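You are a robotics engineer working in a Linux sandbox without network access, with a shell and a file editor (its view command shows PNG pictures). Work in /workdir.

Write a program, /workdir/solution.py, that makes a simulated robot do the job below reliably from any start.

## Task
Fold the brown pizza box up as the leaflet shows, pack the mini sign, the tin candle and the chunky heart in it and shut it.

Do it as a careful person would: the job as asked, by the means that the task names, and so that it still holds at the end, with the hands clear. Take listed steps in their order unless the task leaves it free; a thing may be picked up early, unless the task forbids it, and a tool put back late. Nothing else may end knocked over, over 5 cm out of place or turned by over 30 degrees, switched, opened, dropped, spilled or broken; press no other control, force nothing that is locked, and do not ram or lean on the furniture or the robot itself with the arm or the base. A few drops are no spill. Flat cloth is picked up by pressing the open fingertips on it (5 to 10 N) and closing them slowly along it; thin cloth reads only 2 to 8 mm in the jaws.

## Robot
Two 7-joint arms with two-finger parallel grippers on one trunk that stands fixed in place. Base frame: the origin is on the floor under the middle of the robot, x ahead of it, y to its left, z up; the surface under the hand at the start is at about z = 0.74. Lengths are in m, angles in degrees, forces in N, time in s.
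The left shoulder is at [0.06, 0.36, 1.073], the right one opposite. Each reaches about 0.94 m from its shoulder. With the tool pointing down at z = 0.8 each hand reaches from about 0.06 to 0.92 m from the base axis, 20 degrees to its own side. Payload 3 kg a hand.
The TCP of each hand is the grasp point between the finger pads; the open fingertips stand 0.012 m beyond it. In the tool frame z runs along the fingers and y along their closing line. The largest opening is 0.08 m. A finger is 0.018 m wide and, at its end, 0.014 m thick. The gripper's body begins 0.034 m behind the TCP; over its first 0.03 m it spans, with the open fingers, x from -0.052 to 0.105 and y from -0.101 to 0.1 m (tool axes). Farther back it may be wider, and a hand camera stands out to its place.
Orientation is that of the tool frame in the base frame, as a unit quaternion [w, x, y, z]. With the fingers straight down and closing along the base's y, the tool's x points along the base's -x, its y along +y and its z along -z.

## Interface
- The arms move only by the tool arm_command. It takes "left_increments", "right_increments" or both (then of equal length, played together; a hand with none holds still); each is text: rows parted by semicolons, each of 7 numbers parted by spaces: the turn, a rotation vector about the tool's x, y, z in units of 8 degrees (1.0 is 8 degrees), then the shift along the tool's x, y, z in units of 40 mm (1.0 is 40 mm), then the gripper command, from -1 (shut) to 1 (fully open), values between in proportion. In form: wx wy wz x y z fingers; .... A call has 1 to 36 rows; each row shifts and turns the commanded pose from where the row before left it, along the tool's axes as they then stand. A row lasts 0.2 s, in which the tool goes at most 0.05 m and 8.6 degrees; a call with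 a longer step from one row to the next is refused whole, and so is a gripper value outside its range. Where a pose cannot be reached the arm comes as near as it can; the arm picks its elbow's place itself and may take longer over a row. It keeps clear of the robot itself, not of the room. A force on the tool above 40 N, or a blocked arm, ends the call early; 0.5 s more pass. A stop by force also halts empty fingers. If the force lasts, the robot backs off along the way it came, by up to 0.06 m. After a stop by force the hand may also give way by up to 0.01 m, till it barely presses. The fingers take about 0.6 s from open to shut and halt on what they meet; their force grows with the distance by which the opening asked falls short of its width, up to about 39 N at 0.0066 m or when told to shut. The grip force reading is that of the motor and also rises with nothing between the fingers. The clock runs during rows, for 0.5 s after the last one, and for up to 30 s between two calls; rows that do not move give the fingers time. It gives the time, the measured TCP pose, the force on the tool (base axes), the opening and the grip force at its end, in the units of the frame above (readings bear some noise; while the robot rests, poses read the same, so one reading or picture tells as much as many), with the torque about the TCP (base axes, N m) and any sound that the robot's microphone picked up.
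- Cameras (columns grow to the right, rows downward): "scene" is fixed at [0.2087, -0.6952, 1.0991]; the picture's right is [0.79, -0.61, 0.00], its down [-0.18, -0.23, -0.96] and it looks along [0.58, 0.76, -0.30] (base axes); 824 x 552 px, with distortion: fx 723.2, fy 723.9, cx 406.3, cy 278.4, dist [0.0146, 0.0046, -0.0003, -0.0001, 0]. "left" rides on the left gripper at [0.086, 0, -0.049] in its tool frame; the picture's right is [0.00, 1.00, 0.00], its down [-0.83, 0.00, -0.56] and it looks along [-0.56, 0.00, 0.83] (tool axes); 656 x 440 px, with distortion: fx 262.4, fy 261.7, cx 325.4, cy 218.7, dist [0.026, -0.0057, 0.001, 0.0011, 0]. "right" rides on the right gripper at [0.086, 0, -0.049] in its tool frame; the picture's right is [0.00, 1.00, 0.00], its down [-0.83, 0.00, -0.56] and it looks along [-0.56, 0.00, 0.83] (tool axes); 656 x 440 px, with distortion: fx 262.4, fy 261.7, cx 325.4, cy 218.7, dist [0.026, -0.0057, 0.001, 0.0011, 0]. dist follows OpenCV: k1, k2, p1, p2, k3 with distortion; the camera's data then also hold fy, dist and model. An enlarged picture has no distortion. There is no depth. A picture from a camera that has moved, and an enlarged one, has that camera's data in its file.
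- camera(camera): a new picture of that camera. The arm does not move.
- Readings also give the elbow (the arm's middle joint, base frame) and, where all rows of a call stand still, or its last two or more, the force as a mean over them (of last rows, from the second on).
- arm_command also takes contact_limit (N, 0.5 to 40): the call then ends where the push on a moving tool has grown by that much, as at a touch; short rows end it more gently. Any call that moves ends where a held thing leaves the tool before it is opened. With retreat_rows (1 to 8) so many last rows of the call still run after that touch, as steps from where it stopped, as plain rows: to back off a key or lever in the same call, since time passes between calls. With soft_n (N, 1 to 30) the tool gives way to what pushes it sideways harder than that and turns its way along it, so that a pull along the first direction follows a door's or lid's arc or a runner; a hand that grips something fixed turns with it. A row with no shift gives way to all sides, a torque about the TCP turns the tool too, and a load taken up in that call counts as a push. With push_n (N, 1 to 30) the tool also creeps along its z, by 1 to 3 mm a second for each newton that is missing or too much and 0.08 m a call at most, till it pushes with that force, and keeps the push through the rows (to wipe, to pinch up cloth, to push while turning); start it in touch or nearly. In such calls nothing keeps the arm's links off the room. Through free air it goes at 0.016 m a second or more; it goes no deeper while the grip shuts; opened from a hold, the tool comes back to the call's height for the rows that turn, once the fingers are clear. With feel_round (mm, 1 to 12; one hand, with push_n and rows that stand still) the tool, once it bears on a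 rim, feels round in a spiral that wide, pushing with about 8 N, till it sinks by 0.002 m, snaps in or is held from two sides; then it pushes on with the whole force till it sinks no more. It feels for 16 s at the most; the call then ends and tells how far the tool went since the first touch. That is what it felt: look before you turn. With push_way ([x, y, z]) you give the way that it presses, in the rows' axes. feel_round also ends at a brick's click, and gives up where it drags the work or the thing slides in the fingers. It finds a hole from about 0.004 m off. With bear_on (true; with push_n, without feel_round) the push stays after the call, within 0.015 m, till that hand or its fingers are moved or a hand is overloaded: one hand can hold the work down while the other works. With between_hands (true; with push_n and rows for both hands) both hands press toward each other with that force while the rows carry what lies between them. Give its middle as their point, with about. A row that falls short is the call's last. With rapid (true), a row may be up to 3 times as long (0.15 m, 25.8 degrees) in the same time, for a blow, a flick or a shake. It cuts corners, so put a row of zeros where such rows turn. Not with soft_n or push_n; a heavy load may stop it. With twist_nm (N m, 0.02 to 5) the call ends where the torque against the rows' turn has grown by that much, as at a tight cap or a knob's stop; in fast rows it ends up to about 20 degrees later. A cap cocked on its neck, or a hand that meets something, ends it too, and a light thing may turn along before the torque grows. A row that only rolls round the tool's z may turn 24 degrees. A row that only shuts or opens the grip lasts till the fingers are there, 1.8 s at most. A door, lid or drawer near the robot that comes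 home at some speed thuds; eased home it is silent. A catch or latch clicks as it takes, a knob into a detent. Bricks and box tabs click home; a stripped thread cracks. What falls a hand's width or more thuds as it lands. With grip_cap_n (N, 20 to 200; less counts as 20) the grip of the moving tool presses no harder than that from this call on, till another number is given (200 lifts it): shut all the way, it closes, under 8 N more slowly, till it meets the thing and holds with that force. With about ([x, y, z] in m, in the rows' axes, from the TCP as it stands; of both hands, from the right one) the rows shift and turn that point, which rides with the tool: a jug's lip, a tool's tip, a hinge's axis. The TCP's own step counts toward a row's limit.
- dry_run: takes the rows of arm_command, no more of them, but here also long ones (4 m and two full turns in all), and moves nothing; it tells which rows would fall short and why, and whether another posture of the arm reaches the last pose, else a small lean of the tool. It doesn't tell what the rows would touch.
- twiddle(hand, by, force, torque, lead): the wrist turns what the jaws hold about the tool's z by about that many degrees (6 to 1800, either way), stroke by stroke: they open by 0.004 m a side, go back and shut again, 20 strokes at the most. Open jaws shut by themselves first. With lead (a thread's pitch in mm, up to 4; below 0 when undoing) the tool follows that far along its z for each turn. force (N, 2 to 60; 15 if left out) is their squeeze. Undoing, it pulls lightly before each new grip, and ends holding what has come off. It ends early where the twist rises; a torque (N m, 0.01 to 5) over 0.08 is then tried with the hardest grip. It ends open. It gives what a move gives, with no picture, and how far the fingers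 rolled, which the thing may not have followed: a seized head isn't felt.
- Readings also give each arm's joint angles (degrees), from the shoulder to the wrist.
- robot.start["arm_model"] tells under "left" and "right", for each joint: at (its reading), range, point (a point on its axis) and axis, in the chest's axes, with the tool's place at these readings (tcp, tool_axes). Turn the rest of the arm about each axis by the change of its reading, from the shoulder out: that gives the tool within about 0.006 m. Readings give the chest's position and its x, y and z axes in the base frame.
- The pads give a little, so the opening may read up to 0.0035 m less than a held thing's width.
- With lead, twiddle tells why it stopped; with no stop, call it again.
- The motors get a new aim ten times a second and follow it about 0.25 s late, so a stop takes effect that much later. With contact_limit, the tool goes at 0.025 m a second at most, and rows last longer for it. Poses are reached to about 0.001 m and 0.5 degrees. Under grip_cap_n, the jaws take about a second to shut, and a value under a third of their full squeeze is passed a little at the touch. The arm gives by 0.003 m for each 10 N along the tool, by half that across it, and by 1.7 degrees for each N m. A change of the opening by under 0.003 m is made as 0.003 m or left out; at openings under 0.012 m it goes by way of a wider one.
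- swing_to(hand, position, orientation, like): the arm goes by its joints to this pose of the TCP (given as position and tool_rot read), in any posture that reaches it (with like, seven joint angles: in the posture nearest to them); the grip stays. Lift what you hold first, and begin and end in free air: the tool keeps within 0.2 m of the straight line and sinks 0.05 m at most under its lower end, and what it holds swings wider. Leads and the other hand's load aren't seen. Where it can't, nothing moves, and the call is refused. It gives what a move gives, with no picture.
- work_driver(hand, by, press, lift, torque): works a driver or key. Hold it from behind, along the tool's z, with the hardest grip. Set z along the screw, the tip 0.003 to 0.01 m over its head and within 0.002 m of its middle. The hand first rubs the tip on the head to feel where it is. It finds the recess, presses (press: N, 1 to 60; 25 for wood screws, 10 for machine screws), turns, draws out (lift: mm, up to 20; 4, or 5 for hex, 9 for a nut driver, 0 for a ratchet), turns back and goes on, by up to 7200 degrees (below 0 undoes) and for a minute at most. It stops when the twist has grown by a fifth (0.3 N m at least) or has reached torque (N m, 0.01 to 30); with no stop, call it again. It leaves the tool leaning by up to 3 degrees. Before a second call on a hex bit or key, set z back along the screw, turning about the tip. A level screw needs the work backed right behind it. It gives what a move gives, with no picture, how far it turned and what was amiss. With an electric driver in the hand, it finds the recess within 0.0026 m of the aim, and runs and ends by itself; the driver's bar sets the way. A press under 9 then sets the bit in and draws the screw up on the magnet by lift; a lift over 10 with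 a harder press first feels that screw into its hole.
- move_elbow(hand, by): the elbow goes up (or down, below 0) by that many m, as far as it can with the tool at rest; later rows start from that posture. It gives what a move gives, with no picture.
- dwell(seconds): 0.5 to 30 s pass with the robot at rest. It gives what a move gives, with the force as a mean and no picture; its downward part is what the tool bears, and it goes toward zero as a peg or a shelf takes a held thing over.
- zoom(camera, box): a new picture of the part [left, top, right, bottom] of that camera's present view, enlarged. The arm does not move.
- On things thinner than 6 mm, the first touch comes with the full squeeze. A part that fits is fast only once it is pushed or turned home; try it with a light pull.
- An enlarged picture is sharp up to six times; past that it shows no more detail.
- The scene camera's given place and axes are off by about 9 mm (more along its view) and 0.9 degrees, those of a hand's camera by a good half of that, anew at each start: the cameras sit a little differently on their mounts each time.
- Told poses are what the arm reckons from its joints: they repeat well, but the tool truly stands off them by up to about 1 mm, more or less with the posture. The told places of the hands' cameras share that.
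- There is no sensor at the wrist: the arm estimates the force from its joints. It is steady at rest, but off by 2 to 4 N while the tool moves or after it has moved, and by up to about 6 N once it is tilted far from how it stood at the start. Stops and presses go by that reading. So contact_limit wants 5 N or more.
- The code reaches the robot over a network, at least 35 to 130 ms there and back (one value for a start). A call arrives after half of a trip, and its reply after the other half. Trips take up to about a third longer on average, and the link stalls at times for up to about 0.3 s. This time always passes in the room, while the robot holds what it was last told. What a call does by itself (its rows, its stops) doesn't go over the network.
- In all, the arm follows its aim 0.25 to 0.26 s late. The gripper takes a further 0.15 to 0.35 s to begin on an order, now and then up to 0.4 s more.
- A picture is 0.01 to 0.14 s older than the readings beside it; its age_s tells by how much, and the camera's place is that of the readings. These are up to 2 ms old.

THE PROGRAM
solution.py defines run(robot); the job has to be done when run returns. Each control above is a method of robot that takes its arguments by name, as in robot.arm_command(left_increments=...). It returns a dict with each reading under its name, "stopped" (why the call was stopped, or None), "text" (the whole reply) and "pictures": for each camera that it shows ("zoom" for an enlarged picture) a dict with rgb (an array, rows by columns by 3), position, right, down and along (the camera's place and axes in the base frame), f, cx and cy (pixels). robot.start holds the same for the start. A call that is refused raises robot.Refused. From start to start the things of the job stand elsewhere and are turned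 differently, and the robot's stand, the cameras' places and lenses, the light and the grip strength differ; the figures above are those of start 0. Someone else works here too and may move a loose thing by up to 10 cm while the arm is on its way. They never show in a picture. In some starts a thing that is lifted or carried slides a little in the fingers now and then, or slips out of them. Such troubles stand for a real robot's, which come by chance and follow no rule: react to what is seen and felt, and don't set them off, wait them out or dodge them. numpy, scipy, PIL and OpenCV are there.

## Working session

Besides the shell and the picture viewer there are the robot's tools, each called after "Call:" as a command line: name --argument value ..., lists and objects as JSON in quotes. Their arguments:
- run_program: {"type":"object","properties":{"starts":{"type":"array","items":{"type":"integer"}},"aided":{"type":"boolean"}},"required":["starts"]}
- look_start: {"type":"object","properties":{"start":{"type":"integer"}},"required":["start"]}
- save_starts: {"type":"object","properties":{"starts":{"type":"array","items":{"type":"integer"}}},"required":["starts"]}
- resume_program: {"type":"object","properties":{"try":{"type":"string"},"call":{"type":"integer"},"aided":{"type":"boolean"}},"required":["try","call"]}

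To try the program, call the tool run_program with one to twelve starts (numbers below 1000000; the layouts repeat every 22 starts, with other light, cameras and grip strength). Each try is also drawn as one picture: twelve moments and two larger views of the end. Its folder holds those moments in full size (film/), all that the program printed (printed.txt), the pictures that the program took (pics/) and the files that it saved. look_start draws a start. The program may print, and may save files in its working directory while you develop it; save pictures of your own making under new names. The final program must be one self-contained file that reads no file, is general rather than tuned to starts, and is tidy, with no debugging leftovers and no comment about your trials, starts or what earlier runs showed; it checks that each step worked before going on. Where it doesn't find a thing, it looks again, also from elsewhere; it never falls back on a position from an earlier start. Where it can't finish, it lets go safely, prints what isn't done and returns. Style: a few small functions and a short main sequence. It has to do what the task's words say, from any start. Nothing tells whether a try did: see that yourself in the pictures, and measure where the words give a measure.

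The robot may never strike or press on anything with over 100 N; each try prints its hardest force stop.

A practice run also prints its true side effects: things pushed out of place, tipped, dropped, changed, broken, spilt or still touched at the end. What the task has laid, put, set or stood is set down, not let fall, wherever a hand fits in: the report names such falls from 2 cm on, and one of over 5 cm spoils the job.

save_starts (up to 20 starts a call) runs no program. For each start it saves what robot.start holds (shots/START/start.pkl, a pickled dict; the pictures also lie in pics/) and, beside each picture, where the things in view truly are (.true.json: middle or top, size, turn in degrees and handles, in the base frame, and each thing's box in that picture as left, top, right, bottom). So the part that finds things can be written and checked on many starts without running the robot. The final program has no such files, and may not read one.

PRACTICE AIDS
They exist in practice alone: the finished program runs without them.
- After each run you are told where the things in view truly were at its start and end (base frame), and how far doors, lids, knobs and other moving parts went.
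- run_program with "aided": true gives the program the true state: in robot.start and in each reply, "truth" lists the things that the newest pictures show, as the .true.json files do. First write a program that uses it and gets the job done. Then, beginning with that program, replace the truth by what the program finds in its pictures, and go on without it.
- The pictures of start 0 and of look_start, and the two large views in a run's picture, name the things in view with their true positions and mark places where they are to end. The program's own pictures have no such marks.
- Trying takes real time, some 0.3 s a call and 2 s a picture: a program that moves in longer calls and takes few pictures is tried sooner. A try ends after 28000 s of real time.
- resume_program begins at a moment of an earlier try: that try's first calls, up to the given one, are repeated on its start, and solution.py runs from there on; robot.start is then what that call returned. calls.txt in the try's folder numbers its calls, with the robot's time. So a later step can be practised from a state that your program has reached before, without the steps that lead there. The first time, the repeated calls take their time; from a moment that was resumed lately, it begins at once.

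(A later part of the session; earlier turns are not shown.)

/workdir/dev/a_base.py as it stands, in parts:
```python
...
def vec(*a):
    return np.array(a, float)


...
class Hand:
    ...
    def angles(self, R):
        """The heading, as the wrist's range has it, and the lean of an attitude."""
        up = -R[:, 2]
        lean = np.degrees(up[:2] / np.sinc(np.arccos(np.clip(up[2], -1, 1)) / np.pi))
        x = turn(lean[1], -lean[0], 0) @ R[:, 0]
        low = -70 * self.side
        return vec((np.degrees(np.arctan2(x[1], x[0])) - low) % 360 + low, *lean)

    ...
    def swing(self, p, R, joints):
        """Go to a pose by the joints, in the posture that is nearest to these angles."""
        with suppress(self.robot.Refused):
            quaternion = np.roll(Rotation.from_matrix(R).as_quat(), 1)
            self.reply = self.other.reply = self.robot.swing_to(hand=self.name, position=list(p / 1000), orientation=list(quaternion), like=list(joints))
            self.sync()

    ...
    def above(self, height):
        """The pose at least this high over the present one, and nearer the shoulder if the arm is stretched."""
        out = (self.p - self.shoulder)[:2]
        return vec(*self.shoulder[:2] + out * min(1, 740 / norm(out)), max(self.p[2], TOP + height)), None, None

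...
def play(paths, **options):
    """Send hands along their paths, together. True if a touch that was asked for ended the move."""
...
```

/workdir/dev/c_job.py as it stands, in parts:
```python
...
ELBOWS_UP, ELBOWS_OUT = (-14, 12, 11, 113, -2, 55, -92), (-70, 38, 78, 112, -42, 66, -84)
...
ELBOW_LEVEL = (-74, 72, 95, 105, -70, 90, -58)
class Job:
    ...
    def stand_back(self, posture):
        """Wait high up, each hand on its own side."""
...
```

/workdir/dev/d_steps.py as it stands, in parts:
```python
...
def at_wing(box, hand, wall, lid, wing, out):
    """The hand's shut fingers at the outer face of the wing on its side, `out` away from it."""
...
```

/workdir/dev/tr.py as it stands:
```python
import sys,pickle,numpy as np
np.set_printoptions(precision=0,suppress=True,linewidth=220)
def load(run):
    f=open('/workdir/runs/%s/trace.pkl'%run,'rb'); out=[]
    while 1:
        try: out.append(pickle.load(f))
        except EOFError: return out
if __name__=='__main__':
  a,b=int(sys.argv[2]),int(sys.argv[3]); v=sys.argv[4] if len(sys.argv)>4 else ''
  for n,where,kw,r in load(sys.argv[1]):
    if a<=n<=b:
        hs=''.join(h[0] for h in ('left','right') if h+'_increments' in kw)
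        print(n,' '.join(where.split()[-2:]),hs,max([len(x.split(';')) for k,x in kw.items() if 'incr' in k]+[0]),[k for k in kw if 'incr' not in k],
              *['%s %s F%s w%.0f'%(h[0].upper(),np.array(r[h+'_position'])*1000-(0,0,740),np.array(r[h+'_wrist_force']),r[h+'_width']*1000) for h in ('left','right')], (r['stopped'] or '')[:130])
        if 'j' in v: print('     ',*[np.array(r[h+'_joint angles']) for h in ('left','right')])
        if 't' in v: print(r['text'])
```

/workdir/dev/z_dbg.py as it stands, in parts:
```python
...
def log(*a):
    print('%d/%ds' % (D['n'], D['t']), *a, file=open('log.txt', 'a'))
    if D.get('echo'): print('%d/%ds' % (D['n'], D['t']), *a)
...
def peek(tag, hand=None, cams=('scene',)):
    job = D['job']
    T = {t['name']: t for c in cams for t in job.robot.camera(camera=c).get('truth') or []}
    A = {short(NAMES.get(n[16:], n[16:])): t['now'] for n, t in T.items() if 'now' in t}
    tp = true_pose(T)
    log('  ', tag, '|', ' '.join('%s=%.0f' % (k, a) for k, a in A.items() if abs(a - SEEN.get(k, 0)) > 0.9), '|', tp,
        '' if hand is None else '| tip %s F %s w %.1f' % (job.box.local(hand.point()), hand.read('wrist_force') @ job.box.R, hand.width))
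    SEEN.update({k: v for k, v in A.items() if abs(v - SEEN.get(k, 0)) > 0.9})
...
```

Call:
run_program --starts '[16,17,18,41,30,42]' --aided true

```text
start 16: the program ran to its end; ended at 925 s after 393 calls; force stops 0; side effects: none; picture: runs/136_start16/film.png
truly, at the start (base frame, m): brown pizza box middle [0.625, 0.067, 0.741], turned -176.0 degrees; mini sign middle [0.512, -0.321, 0.751], turned 81.0 degrees; brown pizza box inside top [0.625, 0.066, 0.743], turned -176.0 degrees; tin candle middle [0.848, -0.257, 0.756], turned 54.0 degrees; chunky heart middle [0.729, 0.365, 0.75], turned 143.0 degrees; brown pizza box right front ear middle [0.507, 0.177, 0.741], turned to -0.0 degrees (shut 90.0, open 0.0); brown pizza box inner wall middle [0.614, 0.237, 0.741], turned to 0.0 degrees (shut 90.0, open 0.0); brown pizza box wall top middle [0.615, 0.21, 0.741], turned to -0.0 degrees (shut 90.0, open 0.0); brown pizza box front wall middle [0.617, 0.183, 0.741], turned to -0.0 degrees (shut 90.0, open 0.0); brown pizza box lid flap middle [0.647, -0.264, 0.741], turned to 0.0 degrees (shut 90.0, open 0.0); brown pizza box right side middle [0.515, 0.06, 0.741], turned to 0.0 degrees (shut 90.0, open 0.0); brown pizza box lid middle [0.64, -0.159, 0.741], turned to 0.0 degrees (shut 90.0, open 0.0); brown pizza box right lid wing middle [0.54, -0.168, 0.741], turned to 0.0 degrees (shut 90.0, open 0.0); brown pizza box left front ear middle [0.727, 0.192, 0.741], turned to -0.0 degrees (shut 90.0, open 0.0); brown pizza box left lid wing middle [0.741, -0.155, 0.741], turned to 0.0 degrees (shut 90.0, open 0.0); brown pizza box back wall middle [0.633, -0.048, 0.741], turned to -0.0 degrees (shut 90.0, open 0.0)
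truly, at the end (base frame, m): brown pizza box middle [0.532, -0.027, 0.741], turned 120.0 degrees; brown pizza box inside top [0.53, -0.028, 0.743], turned 120.0 degrees; brown pizza box lid middle [0.528, -0.029, 0.786], turned to 91.7 degrees (shut 90.0, open 0.0); brown pizza box wall top middle [0.608, 0.017, 0.79], turned to 89.7 degrees (shut 90.0, open 0.0); brown pizza box right lid wing middle [0.488, 0.044, 0.767], turned to 87.7 degrees (shut 90.0, open 0.0); brown pizza box right side middle [0.488, 0.048, 0.766], turned to 89.4 degrees (shut 90.0, open 0.0); brown pizza box left lid wing middle [0.571, -0.1, 0.767], turned to 87.7 degrees (shut 90.0, open 0.0); brown pizza box left side middle [0.575, -0.102, 0.766], turned to 89.4 degrees (shut 90.0, open 0.0); brown pizza box inner wall middle [0.605, 0.015, 0.766], turned to 89.5 degrees (shut 90.0, open 0.0); brown pizza box lid flap middle [0.6, 0.013, 0.763], turned to 94.6 degrees (shut 90.0, open 0.0); brown pizza box front wall middle [0.611, 0.019, 0.766], turned to 89.4 degrees (shut 90.0, open 0.0); brown pizza box left back ear middle [0.485, -0.123, 0.766], turned to 90.0 degrees (shut 90.0, open 0.0); brown pizza box back wall middle [0.453, -0.073, 0.766], turned to 90.5 degrees (shut 90.0, open 0.0); tea towel middle [0.608, -0.557, 0.757], its own corners [[0.734, -0.555, 0.742], [0.639, -0.547, 0.741], [0.485, -0.625, 0.741], [0.557, -0.515, 0.755]], 19% lying open
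truly, parts that move: brown pizza box right front ear turns from 90 (shut) to 0 (open) degrees: -0 at the start, -75.6 to 100 on the way, 89.6 at the end; brown pizza box inner wall turns from 90 (shut) to 0 (open) degrees: 0 at the start, 0 to 109.3 on the way, 89.5 at the end; brown pizza box wall top turns from 90 (shut) to 0 (open) degrees: -0 at the start, -0 to 98 on the way, 89.7 at the end; brown pizza box front wall turns from 90 (shut) to 0 (open) degrees: -0 at the start, -0 to 91.4 on the way, 89.4 at the end; brown pizza box lid flap turns from 90 (shut) to 0 (open) degrees: 0 at the start, 0 to 172 on the way, 94.6 at the end; brown pizza box right side turns from 90 (shut) to 0 (open) degrees: 0 at the start, -0.3 to 160.1 on the way, 89.4 at the end; brown pizza box lid turns from 90 (shut) to 0 (open) degrees: 0 at the start, -1.2 to 91.7 on the way, 91.7 at the end; brown pizza box right lid wing turns from 90 (shut) to 0 (open) degrees: 0 at the start, 0 to 94.8 on the way, 87.7 at the end

start 17: the program ran to its end; ended at 1058 s after 481 calls; force stops 0; side effects: none; picture: runs/136_start17/film.png
truly, at the start (base frame, m): brown pizza box middle [0.687, -0.059, 0.741], turned -162.0 degrees; mini sign middle [0.563, -0.312, 0.751], turned -73.0 degrees; brown pizza box inside top [0.688, -0.061, 0.743], turned -162.0 degrees; tin candle middle [0.874, -0.439, 0.756], turned 0.0 degrees; chunky heart middle [0.64, 0.24, 0.75], turned 174.0 degrees; brown pizza box right front ear middle [0.545, 0.018, 0.741], turned to -0.0 degrees (shut 90.0, open 0.0); brown pizza box inner wall middle [0.634, 0.103, 0.741], turned to 0.0 degrees (shut 90.0, open 0.0); brown pizza box wall top middle [0.642, 0.077, 0.741],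 turned to -0.0 degrees (shut 90.0, open 0.0); brown pizza box front wall middle [0.651, 0.051, 0.741], turned to -0.0 degrees (shut 90.0, open 0.0); brown pizza box right side middle [0.582, -0.094, 0.741], turned to 0.0 degrees (shut 90.0, open 0.0); brown pizza box right back ear middle [0.618, -0.203, 0.741], turned to 0.0 degrees (shut 90.0, open 0.0); brown pizza box right lid wing middle [0.663, -0.308, 0.741], turned to 0.0 degrees (shut 90.0, open 0.0); brown pizza box left front ear middle [0.755, 0.087, 0.741], turned to -0.0 degrees (shut 90.0, open 0.0); brown pizza box back wall middle [0.723, -0.169, 0.741], turned to -0.0 degrees (shut 90.0, open 0.0); brown pizza box left side middle [0.792, -0.024, 0.741], turned to 0.0 degrees (shut 90.0, open 0.0); brown pizza box lid middle [0.758, -0.274, 0.741], turned to 0.0 degrees (shut 90.0, open 0.0)
truly, at the end (base frame, m): brown pizza box middle [0.587, 0.011, 0.741], turned 122.0 degrees; brown pizza box inside top [0.586, 0.01, 0.743], turned 122.0 degrees; brown pizza box lid middle [0.584, 0.008, 0.786], turned to 91.7 degrees (shut 90.0, open 0.0); brown pizza box wall top middle [0.662, 0.058, 0.79], turned to 85.5 degrees (shut 90.0, open 0.0); brown pizza box right lid wing middle [0.542, 0.08, 0.767], turned to 87.7 degrees (shut 90.0, open 0.0); brown pizza box right side middle [0.541, 0.084, 0.766], turned to 89.4 degrees (shut 90.0, open 0.0); brown pizza box right front ear middle [0.632, 0.106, 0.766], turned to 89.6 degrees (shut 90.0, open 0.0); brown pizza box left lid wing middle [0.63, -0.06, 0.767], turned to 87.7 degrees (shut 90.0, open 0.0); brown pizza box left side middle [0.634, -0.063, 0.766], turned to 89.4 degrees (shut 90.0, open 0.0); brown pizza box inner wall middle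 [0.659, 0.056, 0.766], turned to 93.6 degrees (shut 90.0, open 0.0); brown pizza box lid flap middle [0.655, 0.053, 0.763], turned to 93.5 degrees (shut 90.0, open 0.0); brown pizza box front wall middle [0.665, 0.06, 0.766], turned to 89.4 degrees (shut 90.0, open 0.0); brown pizza box right back ear middle [0.481, 0.014, 0.766], turned to 90.0 degrees (shut 90.0, open 0.0); brown pizza box back wall middle [0.51, -0.038, 0.766], turned to 90.5 degrees (shut 90.0, open 0.0); box leaflet middle [0.974, -0.017, 0.873], turned -92.0 degrees
truly, parts that move: brown pizza box right front ear turns from 90 (shut) to 0 (open) degrees: -0 at the start, -74.9 to 99.9 on the way, 89.6 at the end; brown pizza box inner wall turns from 90 (shut) to 0 (open) degrees: 0 at the start, 0 to 111.2 on the way, 93.6 at the end; brown pizza box wall top turns from 90 (shut) to 0 (open) degrees: -0 at the start, -0 to 89.5 on the way, 85.5 at the end; brown pizza box front wall turns from 90 (shut) to 0 (open) degrees: -0 at the start, -0 to 91.3 on the way, 89.4 at the end; brown pizza box right side turns from 90 (shut) to 0 (open) degrees: 0 at the start, 0 to 159.9 on the way, 89.4 at the end; brown pizza box right back ear turns from 90 (shut) to 0 (open) degrees: 0 at the start, -74.9 to 90 on the way, 90 at the end; brown pizza box right lid wing turns from 90 (shut) to 0 (open) degrees: 0 at the start, 0 to 98.4 on the way, 87.7 at the end; brown pizza box left front ear turns from 90 (shut) to 0 (open) degrees: -0 at the start, -75.1 to 96.9 on the way, 89.6 at the end

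start 18: the program ran to its end; ended at 1103 s after 478 calls; force stops 3, the hardest at 44 N; side effects: none; picture: runs/136_start18/film.png
truly, at the start (base frame, m): brown pizza box middle [0.663, 0.115, 0.741], turned -172.0 degrees; mini sign middle [0.574, -0.286, 0.751], turned -113.0 degrees; brown pizza box inside top [0.663, 0.113, 0.743], turned -172.0 degrees; tin candle middle [0.907, -0.268, 0.756], turned -127.0 degrees; chunky heart middle [0.6, 0.362, 0.75], turned 81.0 degrees; brown pizza box wall top middle [0.644, 0.257, 0.741], turned to -0.0 degrees (shut 90.0, open 0.0); brown pizza box front wall middle [0.647, 0.229, 0.741], turned to -0.0 degrees (shut 90.0, open 0.0); brown pizza box inner wall middle [0.64, 0.283, 0.741], turned to 0.0 degrees (shut 90.0, open 0.0); brown pizza box right front ear middle [0.538, 0.216, 0.741], turned to -0.0 degrees (shut 90.0, open 0.0); brown pizza box left front ear middle [0.757, 0.246, 0.741], turned to -0.0 degrees (shut 90.0, open 0.0); brown pizza box right side middle [0.553, 0.1, 0.741], turned to 0.0 degrees (shut 90.0, open 0.0); brown pizza box left side middle [0.773, 0.13, 0.741], turned to 0.0 degrees (shut 90.0, open 0.0); brown pizza box right lid wing middle [0.594, -0.126, 0.741], turned to 0.0 degrees (shut 90.0, open 0.0); brown pizza box lid flap middle [0.708, -0.214, 0.741], turned to 0.0 degrees (shut 90.0, open 0.0); brown pizza box lid middle [0.694, -0.109, 0.741], turned to 0.0 degrees (shut 90.0, open 0.0); brown pizza box back wall middle [0.679, 0.0, 0.741], turned to -0.0 degrees (shut 90.0, open 0.0)
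truly, at the end (base frame, m): brown pizza box middle [0.577, -0.001, 0.741], turned 124.0 degrees; mini sign middle [0.609, -0.018, 0.754], turned -147.0 degrees; brown pizza box inside top [0.575, -0.002, 0.743], turned 124.0 degrees; tin candle middle [0.577, 0.044, 0.759], turned -64.0 degrees; chunky heart middle [0.52, -0.009, 0.753], turned 35.0 degrees; brown pizza box left lid wing middle [0.487, -0.174, 0.851], turned to 56.6 degrees (shut 90.0, open 0.0); brown pizza box right lid wing middle [0.379, -0.021, 0.85], turned to 43.8 degrees (shut 90.0, open 0.0); brown pizza box right side middle [0.527, 0.071, 0.766], turned to 88.5 degrees (shut 90.0, open 0.0); brown pizza box wall top middle [0.65, 0.049, 0.79], turned to 79.7 degrees (shut 90.0, open 0.0); brown pizza box lid flap middle [0.397, -0.124, 0.919], turned to 94.5 degrees (shut 90.0, open 0.0); brown pizza box right back ear middle [0.469, -0.002, 0.766], turned to 86.9 degrees (shut 90.0, open 0.0); brown pizza box lid middle [0.426, -0.104, 0.839], turned to 16.6 degrees (shut 90.0, open 0.0); brown pizza box left side middle [0.626, -0.073, 0.766], turned to 88.6 degrees (shut 90.0, open 0.0); brown pizza box left back ear middle [0.537, -0.102, 0.766], turned to 86.7 degrees (shut 90.0, open 0.0); brown pizza box inner wall middle [0.646, 0.047, 0.767], turned to 99.3 degrees (shut 90.0, open 0.0); brown pizza box front wall middle [0.652, 0.051, 0.766], turned to 89.5 degrees (shut 90.0, open 0.0)
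truly, parts that move: brown pizza box wall top turns from 90 (shut) to 0 (open) degrees: -0 at the start, -0 to 88.7 on the way, 79.7 at the end; brown pizza box front wall turns from 90 (shut) to 0 (open) degrees: -0 at the start, -0 to 91.6 on the way, 89.5 at the end; brown pizza box inner wall turns from 90 (shut) to 0 (open) degrees: 0 at the start, 0 to 119.7 on the way, 99.3 at the end; brown pizza box right front ear turns from 90 (shut) to 0 (open) degrees: -0 at the start, -76 to 98.9 on the way, 89.9 at the end; brown pizza box left front ear turns from 90 (shut) to 0 (open) degrees: -0 at the start, -76.8 to 100.3 on the way, 89.9 at the end; brown pizza box right side turns from 90 (shut) to 0 (open) degrees: 0 at the start, 0 to 160.3 on the way, 88.5 at the end; brown pizza box left side turns from 90 (shut) to 0 (open) degrees: 0 at the start, 0 to 160.5 on the way, 88.6 at the end; brown pizza box right lid wing turns from 90 (shut) to 0 (open) degrees: 0 at the start, 0 to 71.4 on the way, 43.8 at the end
Not done: shut the lid ("tuck wings" did not work).

start 41: the program ran to its end; ended at 1064 s after 470 calls; force stops 2, the hardest at 40 N; side effects: none; picture: runs/136_start41/film.png
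truly, at the start (base frame, m): brown pizza box middle [0.608, 0.016, 0.741], turned -173.0 degrees; mini sign middle [0.538, -0.375, 0.751], turned -118.0 degrees; brown pizza box inside top [0.608, 0.014, 0.743], turned -173.0 degrees; tin candle middle [0.875, -0.31, 0.756], turned -101.0 degrees; chunky heart middle [0.712, 0.261, 0.75], turned -158.0 degrees; brown pizza box lid flap middle [0.647, -0.314, 0.741], turned to 0.0 degrees (shut 90.0, open 0.0); brown pizza box lid middle [0.635, -0.209, 0.741], turned to 0.0 degrees (shut 90.0, open 0.0); brown pizza box right lid wing middle [0.535, -0.224, 0.741], turned to 0.0 degrees (shut 90.0, open 0.0); brown pizza box inner wall middle [0.588, 0.185, 0.741], turned to 0.0 degrees (shut 90.0, open 0.0); brown pizza box wall top middle [0.591, 0.158, 0.741], turned to -0.0 degrees (shut 90.0, open 0.0); brown pizza box left lid wing middle [0.735, -0.2, 0.741], turned to 0.0 degrees (shut 90.0, open 0.0); brown pizza box front wall middle [0.594, 0.131, 0.741], turned to -0.0 degrees (shut 90.0, open 0.0); brown pizza box left front ear middle [0.704, 0.146, 0.741], turned to -0.0 degrees (shut 90.0, open 0.0); brown pizza box back wall middle [0.622, -0.099, 0.741], turned to -0.0 degrees (shut 90.0, open 0.0); brown pizza box right front ear middle [0.484, 0.12, 0.741], turned to -0.0 degrees (shut 90.0, open 0.0); brown pizza box right back ear middle [0.512, -0.111, 0.741], turned to 0.0 degrees (shut 90.0, open 0.0)
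truly, at the end (base frame, m): brown pizza box middle [0.537, -0.028, 0.741], turned 120.0 degrees; brown pizza box inside top [0.535, -0.029, 0.743], turned 120.0 degrees; brown pizza box lid middle [0.533, -0.03, 0.786], turned to 91.7 degrees (shut 90.0, open 0.0); brown pizza box wall top middle [0.613, 0.016, 0.79], turned to 84.7 degrees (shut 90.0, open 0.0); brown pizza box right lid wing middle [0.494, 0.043, 0.767], turned to 87.7 degrees (shut 90.0, open 0.0); brown pizza box right side middle [0.493, 0.047, 0.766], turned to 89.4 degrees (shut 90.0, open 0.0); brown pizza box left lid wing middle [0.576, -0.1, 0.767], turned to 87.7 degrees (shut 90.0, open 0.0); brown pizza box left side middle [0.58, -0.103, 0.766], turned to 89.4 degrees (shut 90.0, open 0.0); brown pizza box inner wall middle [0.61, 0.015, 0.766], turned to 94.4 degrees (shut 90.0, open 0.0); brown pizza box lid flap middle [0.606, 0.012, 0.763], turned to 94.2 degrees (shut 90.0, open 0.0); brown pizza box front wall middle [0.616, 0.018, 0.766], turned to 89.4 degrees (shut 90.0, open 0.0); brown pizza box right back ear middle [0.431, -0.02, 0.766], turned to 90.0 degrees (shut 90.0, open 0.0); brown pizza box left back ear middle [0.49, -0.124, 0.766], turned to 90.0 degrees (shut 90.0, open 0.0); brown pizza box back wall middle [0.458, -0.073, 0.766], turned to 90.5 degrees (shut 90.0, open 0.0); box leaflet middle [0.938, -0.018, 0.873], turned -89.0 degrees; tea towel middle [0.608, -0.557, 0.757], its own corners [[0.734, -0.555, 0.742], [0.639, -0.547, 0.741], [0.485, -0.625, 0.741], [0.557, -0.516, 0.755]], 19% lying open
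truly, parts that move: brown pizza box lid flap turns from 90 (shut) to 0 (open) degrees: 0 at the start, 0 to 172 on the way, 94.2 at the end; brown pizza box lid turns from 90 (shut) to 0 (open) degrees: 0 at the start, -1.1 to 91.7 on the way, 91.7 at the end; brown pizza box right lid wing turns from 90 (shut) to 0 (open) degrees: 0 at the start, 0 to 94.6 on the way, 87.7 at the end; brown pizza box inner wall turns from 90 (shut) to 0 (open) degrees: 0 at the start, 0 to 115.8 on the way, 94.4 at the end; brown pizza box wall top turns from 90 (shut) to 0 (open) degrees: -0 at the start, -0 to 89.3 on the way, 84.7 at the end; brown pizza box left lid wing turns from 90 (shut) to 0 (open) degrees: 0 at the start, 0 to 100 on the way, 87.7 at the end; brown pizza box front wall turns from 90 (shut) to 0 (open) degrees: -0 at the start, -0 to 91.3 on the way, 89.4 at the end; brown pizza box left front ear turns from 90 (shut) to 0 (open) degrees: -0 at the start, -76.8 to 97.1 on the way, 89.6 at the end

start 30: the program ran to its end; ended at 931 s after 410 calls; force stops 1, the hardest at 40 N; side effects: none; picture: runs/136_start30/film.png
truly, at the start (base frame, m): brown pizza box middle [0.713, 0.007, 0.741], turned -174.0 degrees; mini sign middle [0.608, -0.37, 0.751], turned 36.0 degrees; brown pizza box inside top [0.713, 0.005, 0.743], turned -174.0 degrees; tin candle middle [0.925, -0.337, 0.756], turned -84.0 degrees; chunky heart middle [0.644, 0.253, 0.75], turned 78.0 degrees; brown pizza box right front ear middle [0.591, 0.112, 0.741], turned to -0.0 degrees (shut 90.0, open 0.0); brown pizza box inner wall middle [0.695, 0.176, 0.741], turned to 0.0 degrees (shut 90.0, open 0.0); brown pizza box wall top middle [0.698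, 0.149, 0.741], turned to -0.0 degrees (shut 90.0, open 0.0); brown pizza box right side middle [0.603, -0.005, 0.741], turned to 0.0 degrees (shut 90.0, open 0.0); brown pizza box front wall middle [0.701, 0.122, 0.741], turned to -0.0 degrees (shut 90.0, open 0.0); brown pizza box right lid wing middle [0.638, -0.232, 0.741], turned to 0.0 degrees (shut 90.0, open 0.0); brown pizza box left front ear middle [0.81, 0.136, 0.741], turned to -0.0 degrees (shut 90.0, open 0.0); brown pizza box right back ear middle [0.616, -0.119, 0.741], turned to 0.0 degrees (shut 90.0, open 0.0); brown pizza box lid flap middle [0.749, -0.323, 0.741], turned to 0.0 degrees (shut 90.0, open 0.0); brown pizza box lid middle [0.737, -0.218, 0.741], turned to 0.0 degrees (shut 90.0, open 0.0); brown pizza box left side middle [0.823, 0.019, 0.741], turned to 0.0 degrees (shut 90.0, open 0.0)
truly, at the end (base frame, m): brown pizza box middle [0.529, -0.026, 0.741], turned 120.0 degrees; brown pizza box inside top [0.527, -0.027, 0.743], turned 120.0 degrees; brown pizza box lid middle [0.525, -0.028, 0.786], turned to 91.7 degrees (shut 90.0, open 0.0); brown pizza box wall top middle [0.606, 0.018, 0.79], turned to 83.2 degrees (shut 90.0, open 0.0); brown pizza box right lid wing middle [0.486, 0.045, 0.767], turned to 87.7 degrees (shut 90.0, open 0.0); brown pizza box right side middle [0.486, 0.05, 0.766], turned to 89.4 degrees (shut 90.0, open 0.0); brown pizza box left lid wing middle [0.568, -0.099, 0.767], turned to 87.8 degrees (shut 90.0, open 0.0); brown pizza box left side middle [0.572, -0.101, 0.766], turned to 89.4 degrees (shut 90.0, open 0.0); brown pizza box inner wall middle [0.603, 0.016, 0.767], turned to 95.9 degrees (shut 90.0, open 0.0); brown pizza box lid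 flap middle [0.598, 0.013, 0.763], turned to 94.7 degrees (shut 90.0, open 0.0); brown pizza box front wall middle [0.609, 0.019, 0.766], turned to 89.4 degrees (shut 90.0, open 0.0); brown pizza box left back ear middle [0.482, -0.121, 0.766], turned to 90.0 degrees (shut 90.0, open 0.0); brown pizza box back wall middle [0.449, -0.071, 0.766], turned to 90.5 degrees (shut 90.0, open 0.0); box leaflet middle [0.963, -0.001, 0.873], turned -85.0 degrees
truly, parts that move: brown pizza box right front ear turns from 90 (shut) to 0 (open) degrees: -0 at the start, -76 to 98.6 on the way, 89.6 at the end; brown pizza box inner wall turns from 90 (shut) to 0 (open) degrees: 0 at the start, 0 to 119.7 on the way, 95.9 at the end; brown pizza box wall top turns from 90 (shut) to 0 (open) degrees: -0 at the start, -0 to 88.6 on the way, 83.2 at the end; brown pizza box right side turns from 90 (shut) to 0 (open) degrees: 0 at the start, 0 to 160.2 on the way, 89.4 at the end; brown pizza box front wall turns from 90 (shut) to 0 (open) degrees: -0 at the start, -0 to 91.7 on the way, 89.4 at the end; brown pizza box right lid wing turns from 90 (shut) to 0 (open) degrees: 0 at the start, 0 to 100.4 on the way, 87.7 at the end; brown pizza box left front ear turns from 90 (shut) to 0 (open) degrees: -0 at the start, -76.5 to 100.8 on the way, 89.6 at the end; brown pizza box right back ear turns from 90 (shut) to 0 (open) degrees: 0 at the start, -75.9 to 90 on the way, 90 at the end

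start 42: the program ran to its end; ended at 914 s after 398 calls; force stops 1, the hardest at 40 N; side effects: none; picture: runs/136_start42/film.png
truly, at the start (base frame, m): brown pizza box middle [0.697, 0.058, 0.741], turned 176.0 degrees; mini sign middle [0.622, -0.367, 0.751], turned 48.0 degrees; brown pizza box inside top [0.697, 0.056, 0.743], turned 176.0 degrees; tin candle middle [0.921, -0.348, 0.756], turned 166.0 degrees; chunky heart middle [0.816, 0.318, 0.75], turned -15.0 degrees; brown pizza box right front ear middle [0.594, 0.182, 0.741], turned to -0.0 degrees (shut 90.0, open 0.0); brown pizza box right side middle [0.587, 0.064, 0.741], turned to 0.0 degrees (shut 90.0, open 0.0); brown pizza box front wall middle [0.705, 0.173, 0.741], turned to -0.0 degrees (shut 90.0, open 0.0); brown pizza box wall top middle [0.706, 0.201, 0.741], turned to -0.0 degrees (shut 90.0, open 0.0); brown pizza box lid flap middle [0.677, -0.274, 0.741], turned to 0.0 degrees (shut 90.0, open 0.0); brown pizza box inner wall middle [0.708, 0.227, 0.741], turned to 0.0 degrees (shut 90.0, open 0.0); brown pizza box right lid wing middle [0.583, -0.165, 0.741], turned to 0.0 degrees (shut 90.0, open 0.0); brown pizza box right back ear middle [0.58, -0.051, 0.741], turned to 0.0 degrees (shut 90.0, open 0.0); brown pizza box lid middle [0.683, -0.168, 0.741], turned to 0.0 degrees (shut 90.0, open 0.0); brown pizza box back wall middle [0.69, -0.058, 0.741], turned to -0.0 degrees (shut 90.0, open 0.0); brown pizza box left front ear middle [0.815, 0.168, 0.741], turned to -0.0 degrees (shut 90.0, open 0.0)
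truly, at the end (base frame, m): brown pizza box middle [0.636, 0.044, 0.741], turned 121.0 degrees; brown pizza box lid middle [0.632, 0.042, 0.786], turned to 91.8 degrees (shut 90.0, open 0.0); brown pizza box wall top middle [0.712, 0.09, 0.79], turned to 86.3 degrees (shut 90.0, open 0.0); brown pizza box right lid wing middle [0.592, 0.115, 0.767], turned to 87.7 degrees (shut 90.0, open 0.0); brown pizza box right side middle [0.592, 0.119, 0.766], turned to 89.4 degrees (shut 90.0, open 0.0); brown pizza box left lid wing middle [0.677, -0.028, 0.767], turned to 87.7 degrees (shut 90.0, open 0.0); brown pizza box left side middle [0.68, -0.03, 0.766], turned to 89.4 degrees (shut 90.0, open 0.0); brown pizza box inner wall middle [0.709, 0.088, 0.766], turned to 92.9 degrees (shut 90.0, open 0.0); brown pizza box lid flap middle [0.704, 0.085, 0.763], turned to 95.0 degrees (shut 90.0, open 0.0); brown pizza box front wall middle [0.715, 0.091, 0.766], turned to 89.4 degrees (shut 90.0, open 0.0); brown pizza box back wall middle [0.558, -0.002, 0.766], turned to 90.5 degrees (shut 90.0, open 0.0); box leaflet middle [1.057, 0.018, 0.873], turned -89.0 degrees
truly, parts that move: brown pizza box right front ear turns from 90 (shut) to 0 (open) degrees: -0 at the start, -73.6 to 100.1 on the way, 89.6 at the end; brown pizza box right side turns from 90 (shut) to 0 (open) degrees: 0 at the start, -0.1 to 159.5 on the way, 89.4 at the end; brown pizza box front wall turns from 90 (shut) to 0 (open) degrees: -0 at the start, -0 to 91.3 on the way, 89.4 at the end; brown pizza box wall top turns from 90 (shut) to 0 (open) degrees: -0 at the start, -0 to 89.2 on the way, 86.3 at the end; brown pizza box lid flap turns from 90 (shut) to 0 (open) degrees: 0 at the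 start, 0 to 172 on the way, 95 at the end; brown pizza box inner wall turns from 90 (shut) to 0 (open) degrees: 0 at the start, 0 to 111.1 on the way, 92.9 at the end; brown pizza box right lid wing turns from 90 (shut) to 0 (open) degrees: 0 at the start, 0 to 92.8 on the way, 87.7 at the end; brown pizza box right back ear turns from 90 (shut) to 0 (open) degrees: 0 at the start, -73.5 to 90 on the way, 90 at the end
```

```bash
cd /workdir && python3 dev/sm.py 136
```

```text
136_start16 {8 sign right G h 261 0 0 0 r214} low-0.5 d@23 su@35 ffs@45 bb fns@70 ffe@85 cf@101 bbb rf@130 fbe@164 ffw@180 bb fnw@203 ff@217 bb ll@240 rb@255 ERR@268[ 0.3  2.9 -0.5] st@268 {284 sign right G h 171 0 0 0 r67} low-0.8 {303 candle right G h 240 -8 0 0 r61} low0.3 {323 candle right G h 240 0 0 0 r60} low-0.5 {343 heart left G h 142 0 0 0 r143} low-0.1 tw@360 pl@375 | END  lid=90(92) bw=91() fw=88(88) nw=88(88) 
136_start17 {8 sign right G h 288 0 0 0 r218} low-0.3 {25 heart left G h 174 0 0 0 r214} [33 row 8 (left hand): held thing left tool] search@42 {44 heart left G h 166 0 0 0 r210} {54 heart left G h 165 0 0 0 r209} {59 heart left G h 162 0 0 0 r135} low-0.5 d@74 su@86 ffs@96 bb fns@121 ffe@136 cf@152 bbb rf@181 fbe@205 ffw@221 bbb fnw@251 ff@265 bb ERR@288[-0.5  2.8  0.3] ll@288 rb@303 st@316 {332 sign right G h 288 0 0 0 r169} low0.6 {351 candle right G h 225 -16 0 0 r150} low-1.0 {371 candle right G h 240 -8 0 0 r160} low0.1 {391 candle right G h 240 -8 0 0 r162} low0.0 {411 candle right G h 240 0 0 0 r154} low0.1 {430 heart left G h 164 0 0 0 r84} low-0.4 tw@448 ANG@463:fw=41(87) pl@463 | END  lid=89(92) bw=89() fw=87(88) nw=89(88) 
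136_start18 {8 sign right G h 248 0 0 0 r209} low-0.1 {25 heart left G h 81 0 0 0 r159} low-0.5 d@40 su@51 ffs@61 bb fns@86 ffe@101 cf@117 bbb rf@146 fbe@171 ffw@187 bb fnw@210 [217 row 26 (left hand):  passed its limit at 40 N ] st@223 ff@237 bb ll@262 rb@277 st@291 {307 sign right G h 218 0 0 0 r134} low-0.2 {326 candle right G h 210 -24 0 0 r61} low1.2 {346 candle right G h 240 -8 0 0 r134} low0.2 {366 candle right G h 240 0 0 0 r126} low0.1 {385 heart left G h 82 0 0 0 r133} low0.4 tw@402 AGAIN:tuck_wings@417 [425 row 8 (left hand):  passed its limit at 44 N ] ANG@432:fw=80(53) st@432 tw@446 [454 row 7 (left hand):  passed its limit at 43 N ] ANG@461:fw=80(53) AGAIN:tuck_wings@461 ANG@476:fw=80(57) | END  lid=17(17) bw=36() fw=80(57) nw=44(44) Not done: shut the lid ("tuck wings" did not work).
136_start30 {8 heart left G h 80 0 0 0 r129} low0.3 d@23 su@35 [41 row 13 (left hand):  passed its limit at 40 N ] d@47 su@58 ffs@69 bb fns@94 ffe@109 cf@125 bbb rf@154 fbe@181 ffw@197 bb fnw@220 ff@234 bb ll@257 rb@272 st@285 ERR@299[-3.2 -0.7  0.9] {301 sign right G h 216 0 0 0 r138} low-0.2 {320 candle right G h 375 32 0 0 r24} low0.2 {341 candle right G h 240 0 0 0 r81} low-0.4 ERR@358[-3.5 -2.3  0.7] {360 heart left G h 80 0 0 0 r67} low-0.3 tw@377 ERR@392[-2.9 -2.5  0.7] ANG@392:fw=41(87) pl@392 | END  lid=97(92) bw=83() fw=88(88) nw=81(88) 
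136_start41 {8 sign right G h 240 0 0 0 r227} low0.1 {26 heart left G h 202 0 0 0 r28} {36 heart left G h 202 0 0 0 r27} {42 heart left G h 207 0 0 0 r4} [46 row 2 (left hand):  passed its limit at 40 N ] search@54 d@54 su@65 ffs@74 bb fns@99 ffe@114 cf@130 bbb rf@159 [169 ears are in way of inner wall] AGAIN:roll_front@175 fbe@200 ffw@216 bb fnw@239 ff@253 bb ll@276 rb@291 st@304 {320 sign right G h 180 0 0 0 r60} low-1.7 {339 candle right G h 240 -16 0 0 r30} low1.4 {359 candle right G h 240 0 0 0 r29} low-0.3 {378 heart left G h 206 0 5 0 r5} [382 row 2 (left hand):  passed its limit at 40 N ] search@390 {395 heart left G h 204 0 5 0 r4} {403 heart left G h 207 8 0 0 r5} {412 heart left G h 206 8 0 0 r4} {420 heart left G h 206 0 -5 0 r5} low1.8 tw@438 ANG@452:fw=41(87) pl@452 | END  lid=90(92) bw=92() fw=88(88) nw=88(88) 
136_start42 {8 sign right G h 228 0 0 0 r190} low-0.3 d@23 su@34 ffs@44 bb fns@69 [76 row 2 (left hand):  passed its limit at 40 N ] AGAIN:fold_near_side@82 ffe@97 cf@113 bbb rf@142 fbe@168 ffw@184 bb fnw@207 ff@222 bb ll@246 rb@261 st@274 {290 sign right G h 226 0 0 0 r163} low-0.2 {309 candle right G h 195 -24 0 0 r101} low0.1 {329 candle right G h 240 0 0 0 r148} low0.1 {348 heart left G h 165 0 0 0 r113} low-0.8 tw@365 pl@380 | END  lid=87(92) bw=91() fw=87(88) nw=88(88) 
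```

```bash
cd /workdir && sed -n '/^38[0-9]/,$p' runs/136_start18/log.txt | cut -c1-220; python3 dev/tr.py 136_start18 400 432; python3 dev/tr.py 136_start18 211 223
```

```text
380/871s   sight tin candle True [530.7  18.8   0. ] err [-1.3  2.8  0. ]
383/874s  look [531.1 -33.  -59.2] err [-0.6 -0.3  0.7] 
385/880s   grip chunky heart left G h 82 0 0 0 room 133
388/886s   sight chunky heart True [626.4 364.4  82.5] err [-2.6  0.4  0.5]
391/891s   held 48.6
394/904s   lowered 0.4 [477.5 -34.8  30.8] w 48.6
399/910s   sight chunky heart True [472.3 -33.3  33. ] err [-5.7  0.7  1. ]
402/914s  look [531.2 -32.9 -59.2] err [-0.5 -0.2  0.6] 
402/914s tuck_wings
417/954s  look [547.6 -23.1 -58.6] err [-0.5 -0.5  0.8] lid=16(16) bw=34() fw=53(53) nw=41(44)
417/954s tuck_wings
425/984s   STOP stopped in row 8 (left hand): the force on the tool passed its limit at 44 N (the readings are from after the stop); the commanded pose is now the mea 
432/991s  look [568.3  -6.1 -58. ] err [-0.7 -0.1  0.6] lid=17(16) bw=36() fw=80(53) nw=42(44)
432/991s slide_tray
446/1020s  look [530.5 -31.2 -59.5] err [-0.7 -0.3  0.7] 
446/1020s tuck_wings
454/1051s   STOP stopped in row 7 (left hand): the force on the tool passed its limit at 43 N (the readings are from after the stop); the commanded pose is now the mea 
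461/1058s  look [550.7 -15.7 -58.3] err [-0.7  0.3  0.7] lid=18(16) bw=35() fw=80(53) nw=41(44)
461/1058s tuck_wings
476/1098s  look [576.2  -1.4 -54.9] err [-0.5 -0.1  1. ] lid=17(17) bw=36() fw=80(57) nw=44(44)
400 _fresh:1447 views:613 lr 15 [] L [512.  37. 252.] F[-2. -2. -0.] w79 R [ 593. -195.  252.] F[ 2. -0. -2.] w80 
403 fold:1320 stand_back:681 lr 12 [] L [660. 430. 273.] F[-2. -1. -1.] w79 R [ 660. -370.  272.] F[-1. -1. -1.] w80 
404 stand_back:684 swing:233  0 ['hand', 'position', 'orientation', 'like'] L [660. 431. 272.] F[ 0. -2.  0.] w79 R [ 660. -370.  271.] F[-0.  0. -0.] w80 
405 stand_back:684 swing:233  0 ['hand', 'position', 'orientation', 'like'] L [660. 430. 272.] F[-1. -1.  0.] w79 R [ 660. -371.  272.] F[ 0.  1. -1.] w80 
406 tuck_wings:1228 swing:233  0 ['hand', 'position', 'orientation', 'like'] L [660. 431. 272.] F[-0. -0.  1.] w79 R [ 660. -370.  272.] F[ 1.  1. -2.] w80 
407 tuck_wings:1232 _g:1464 l 19 [] L [268.  -1. 153.] F[ 0.  0. -1.] w0 R [ 660. -370.  272.] F[ 1.  0. -1.] w80 
408 tuck_wings:1232 _g:1464 r 12 [] L [268.  -1. 152.] F[ 0. -0. -2.] w0 R [ 434. -276.  151.] F[ 2.  3. -0.] w0 
409 fold:1320 tuck_wings:1238 lr 36 [] L [478.  56. 141.] F[-5.  6.  1.] w0 R [ 586. -121.  140.] F[ 3. -4.  1.] w0 
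410 fold:1320 tuck_wings:1238 lr 16 [] L [490.  92.  76.] F[ 1.  1. -1.] w0 R [ 623. -126.   74.] F[-2.  3.  1.] w0 
411 leave:263 _g:1464 l 3 [] L [470. 126.  76.] F[ 1. -1. -1.] w0 R [ 623. -126.   75.] F[-2.  3.  1.] w0 
412 leave:263 _g:1464 l 4 [] L [470. 127. 130.] F[ 1.  0. -2.] w0 R [ 623. -126.   75.] F[-2.  3.  1.] w0 
413 leave:263 _g:1464 r 3 [] L [470. 127. 130.] F[ 0.  0. -2.] w0 R [ 644. -161.   75.] F[1. 3. 1.] w0 
414 leave:263 _g:1464 r 4 [] L [470. 126. 130.] F[-1. -0. -2.] w0 R [ 644. -160.  129.] F[1. 2. 0.] w0 
415 _fresh:1447 views:613 lr 9 [] L [513.  37. 252.] F[-3.  0.  0.] w80 R [ 592. -195.  252.] F[ 3. -0. -1.] w80 
418 fold:1320 stand_back:681 lr 12 [] L [662. 429. 272.] F[ 0. -0. -0.] w80 R [ 660. -372.  272.] F[ 1. -0. -1.] w80 
419 stand_back:684 swing:233  0 ['hand', 'position', 'orientation', 'like'] L [660. 430. 272.] F[-1. -1.  1.] w80 R [ 660. -371.  272.] F[ 2. -0. -1.] w80 
420 stand_back:684 swing:233  0 ['hand', 'position', 'orientation', 'like'] L [660. 430. 272.] F[-1.  0.  0.] w80 R [ 660. -371.  272.] F[ 1.  2. -0.] w80 
421 tuck_wings:1228 swing:233  0 ['hand', 'position', 'orientation', 'like'] L [659. 430. 272.] F[-2. -0.  0.] w80 R [ 660. -370.  272.] F[0. 1. 0.] w80 
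422 tuck_wings:1232 _g:1464 l 19 [] L [281.   1. 142.] F[ 1. -0.  0.] w0 R [ 660. -370.  272.] F[ 0.  1. -0.] w80 
423 tuck_wings:1232 _g:1464 r 12 [] L [281.   1. 142.] F[ 1.  0. -0.] w0 R [ 446. -273.  143.] F[0. 2. 2.] w0 
424 fold:1320 tuck_wings:1238 lr 36 [] L [497.  66. 137.] F[-4.  7. -1.] w0 R [ 604. -112.  140.] F[ 4. -7.  2.] w0 
425 fold:1320 tuck_wings:1238 lr 16 [] L [512.  75. 125.] F[-2.  2. -1.] w0 R [ 620. -106.  128.] F[ 2. -0.  2.] w0 stopped in row 8 (left hand): the force on the tool passed its limit at 44 N (the readings are from after the stop); the commanded
426 leave:263 _g:1464 l 3 [] L [490. 107. 125.] F[2. 2. 1.] w0 R [ 618. -106.  128.] F[0. 1. 1.] w0 
427 leave:263 _g:1464 l 2 [] L [490. 107. 130.] F[-0.  2. -1.] w0 R [ 618. -106.  128.] F[0. 1. 1.] w0 
428 leave:263 _g:1464 r 3 [] L [490. 107. 130.] F[-0.  2. -1.] w0 R [ 639. -140.  128.] F[0. 3. 1.] w0 
429 leave:263 _g:1464 r 2 [] L [490. 108. 130.] F[-0.  2. -1.] w0 R [ 640. -139.  130.] F[1. 3. 1.] w0 
430 _fresh:1447 views:613 lr 9 [] L [528.  48. 252.] F[ 1. -0. -0.] w80 R [ 610. -184.  253.] F[ 2.  2. -2.] w80 
211 fold:1320 stand_back:681 lr 7 [] L [660. 430. 272.] F[-1. -2. -0.] w79 R [ 661. -371.  272.] F[-0.  1. -1.] w80 
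212 enter:259 _g:1464 l 18 [] L [567. -66.  21.] F[ 1. -2.  1.] w64 R [ 661. -370.  271.] F[ 1.  2. -1.] w80 
213 shift:237 _g:1464 l 18 ['contact_limit'] L [567. -65.  18.] F[ 0. -1.  1.] w64 R [ 661. -370.  271.] F[ 1.  2. -0.] w80 stopped in row 13 (left hand): the force on the tool changed by as much as was asked; the commanded pose now lies on the row's lin
214 hold:941 _g:1464 l 4 ['bear_on', 'push_n', 'push_way'] L [567. -65.  17.] F[-1.  1. 29.] w64 R [ 660. -370.  272.] F[ 1.  2. -0.] w80 
215 enter:259 _g:1464 r 14 [] L [567. -65.  17.] F[-1.  2. 29.] w64 R [ 453. -167.   14.] F[-0.  2.  1.] w80 
216 bend:1024 _g:1464 r 2 [] L [567. -65.  17.] F[-0.  0. 27.] w64 R [ 466. -168.   15.] F[-8. -2.  0.] w80 
217 bend:1029 _g:1464 r 36 [] L [567. -65.  18.] F[ 1. -0.  1.] w64 R [ 486. -167.   55.] F[-1.  0. -1.] w48 stopped in row 26 (left hand): the force on the tool passed its limit at 40 N (the readings are from after the stop); the commande
218 leave:263 _g:1464 r 2 [] L [567. -65.  18.] F[-0. -0.  1.] w65 R [ 461. -168.   54.] F[ 2.  4. -0.] w45 
219 leave:263 _g:1464 r 5 [] L [568. -65.  18.] F[0. 1. 2.] w65 R [ 461. -168.  130.] F[-0.  2. -1.] w45 
220 leave:263 _g:1464 l 6 [] L [568. -64. 129.] F[ 1.  0. -2.] w64 R [ 461. -168.  130.] F[ 1.  2. -1.] w45 
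221 _fresh:1447 views:613 lr 11 [] L [554. 247. 242.] F[-0. -0.  0.] w79 R [ 561. -203.  242.] F[-1.  2. -1.] w80 
```

View /workdir/runs/136_start18/film.png

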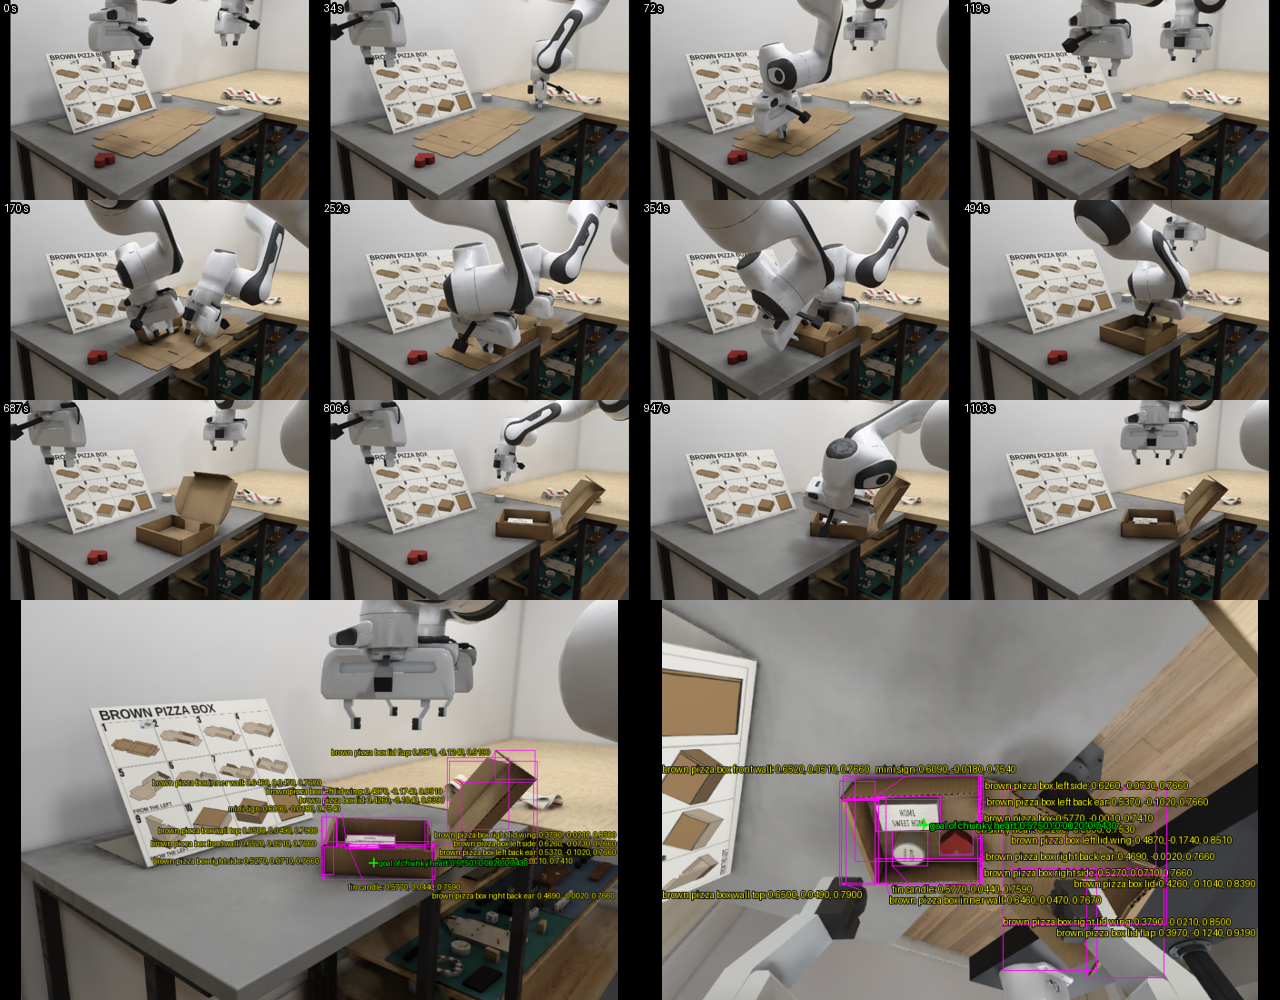

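```bash
cd /workdir && grep -n "look" runs/136_start18/log.txt | sed -n '9,16p' | cut -c1-200; python3 dev/tr.py 136_start16 365 368; python3 dev/tr.py 136_start30 382 385;  python3 dev/tr.py 134_start15 364 367; sh dev/build res 136_start18 402 <<'E'
def go(job):
    left, right, box = job.left, job.right, job.box
    job.stand_back(ELBOWS_OUT)
    wall, lid = box.angles['back wall'], box.angles['lid']
    log(box.angles)
    left.swing(left.p, left.R, ELBOW_LEVEL)
    for hand in (left, right):
        p, R, w = at_wing(box, hand, wall, lid, 40, 40)
        hand.way_out = box.R @ vec(-40 * hand.side, 0, 0)
        hand.go(hand.above(280), (p + vec(0, 0, 100), R, w), (p, R, w))
    last = vec(wall, lid, 40, 40)
    peek('start', left, ('scene', 'left', 'right'))
    for rows, *stage in ((4, wall, lid, 40, 2), (5, wall, lid, 66, -1.5), (7, 52, 25, 66, -1.5), (7, 68, 34, 66, -1.5), (8, 85, 43, 66, -1.5), (3, 86.5, 42.5, 80, -2), (3, 88, 42, 95, -3),
                         (11, 88, 71, 95, -3)):
        stages = list(np.linspace(last, stage, rows + 1)[1:]); last = vec(*stage)
        play({hand: [at_wing(box, hand, *stage) for stage in stages] for hand in (left, right)})
        peek(str(stage), left, ('scene', 'left', 'right'))
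E
```

```text
47:210/486s  look [545.8  96.8   1. ] err [-0.9 -1.3  0.4] fw=50(53)
50:223/517s  look [552.4  99.8   5.5] err [-0.8 -1.   0.4] nw=39(43)
52:237/546s  look [548.4 109.3   0.4] err [-1.2 -1.3  0.7] 
58:262/605s  look [547.4 112.2   0.8] err [-1.3 -0.1  0.4] flap=97(94)
60:277/642s  look [549.3 110.6   1. ] err [-0.9 -0.3  0.3] bw=19() lid=-4(-1)
62:291/681s  look [550.3 110.4   1.3] err [-0.5  0.3  0.7] bw=40() lid=17(17)
64:305/717s  look [531.2 -32.8 -59.1] err [-0.5 -0.   0.7] 
70:324/754s  look [531.3 -32.9 -59.1] err [-0.4 -0.2  0.7] 
365 tuck_wings:1232 _g:1464 l 19 [] L [266.   6. 152.] F[ 0. -2. -1.] w0 R [ 660. -370.  272.] F[-0.  0.  2.] w80 
366 tuck_wings:1232 _g:1464 r 12 [] L [266.   7. 152.] F[-1. -1.  1.] w0 R [ 428. -271.  152.] F[-0. -0.  1.] w0 
367 fold:1320 tuck_wings:1238 lr 36 [] L [477.  59. 140.] F[-2.  3.  1.] w0 R [ 581. -117.  139.] F[ 1. -6.  1.] w0 
368 fold:1320 tuck_wings:1238 lr 16 [] L [490.  96.  75.] F[-0. -1. -1.] w0 R [ 620. -124.   75.] F[ 0.  0. -0.] w0 
382 tuck_wings:1232 _g:1464 l 19 [] L [263.   0. 150.] F[ 1. -1.  1.] w0 R [ 660. -370.  272.] F[ 0. -1.  1.] w80 
383 tuck_wings:1232 _g:1464 r 12 [] L [263.   0. 150.] F[ 2. -1.  0.] w0 R [ 426. -274.  150.] F[-0.  1.  0.] w0 
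384 fold:1320 tuck_wings:1238 lr 36 [] L [474.  57. 139.] F[-4.  6.  2.] w0 R [ 577. -117.  141.] F[ 3. -6. -1.] w0 
385 fold:1320 tuck_wings:1238 lr 16 [] L [486.  94.  76.] F[ 1. -1.  0.] w0 R [ 615. -123.   76.] F[1. 0. 2.] w0 
364 tuck_wings:1200 _g:1432 l 19 [] L [266.   2. 150.] F[-1. -2.  2.] w0 R [ 660. -370.  272.] F[-2.  2. -1.] w80 
365 tuck_wings:1200 _g:1432 r 12 [] L [266.   2. 150.] F[-1. -1.  1.] w0 R [ 430. -276.  149.] F[-3.  0.  1.] w0 
366 fold:1288 tuck_wings:1206 lr 36 [] L [479.  58. 140.] F[-3.  4.  2.] w0 R [ 583. -119.  140.] F[ 0. -6.  1.] w0 
367 fold:1288 tuck_wings:1206 lr 16 [] L [492.  94.  76.] F[ 0. -2.  1.] w0 R [ 620. -126.   75.] F[-4. -0. -2.] w0 
```

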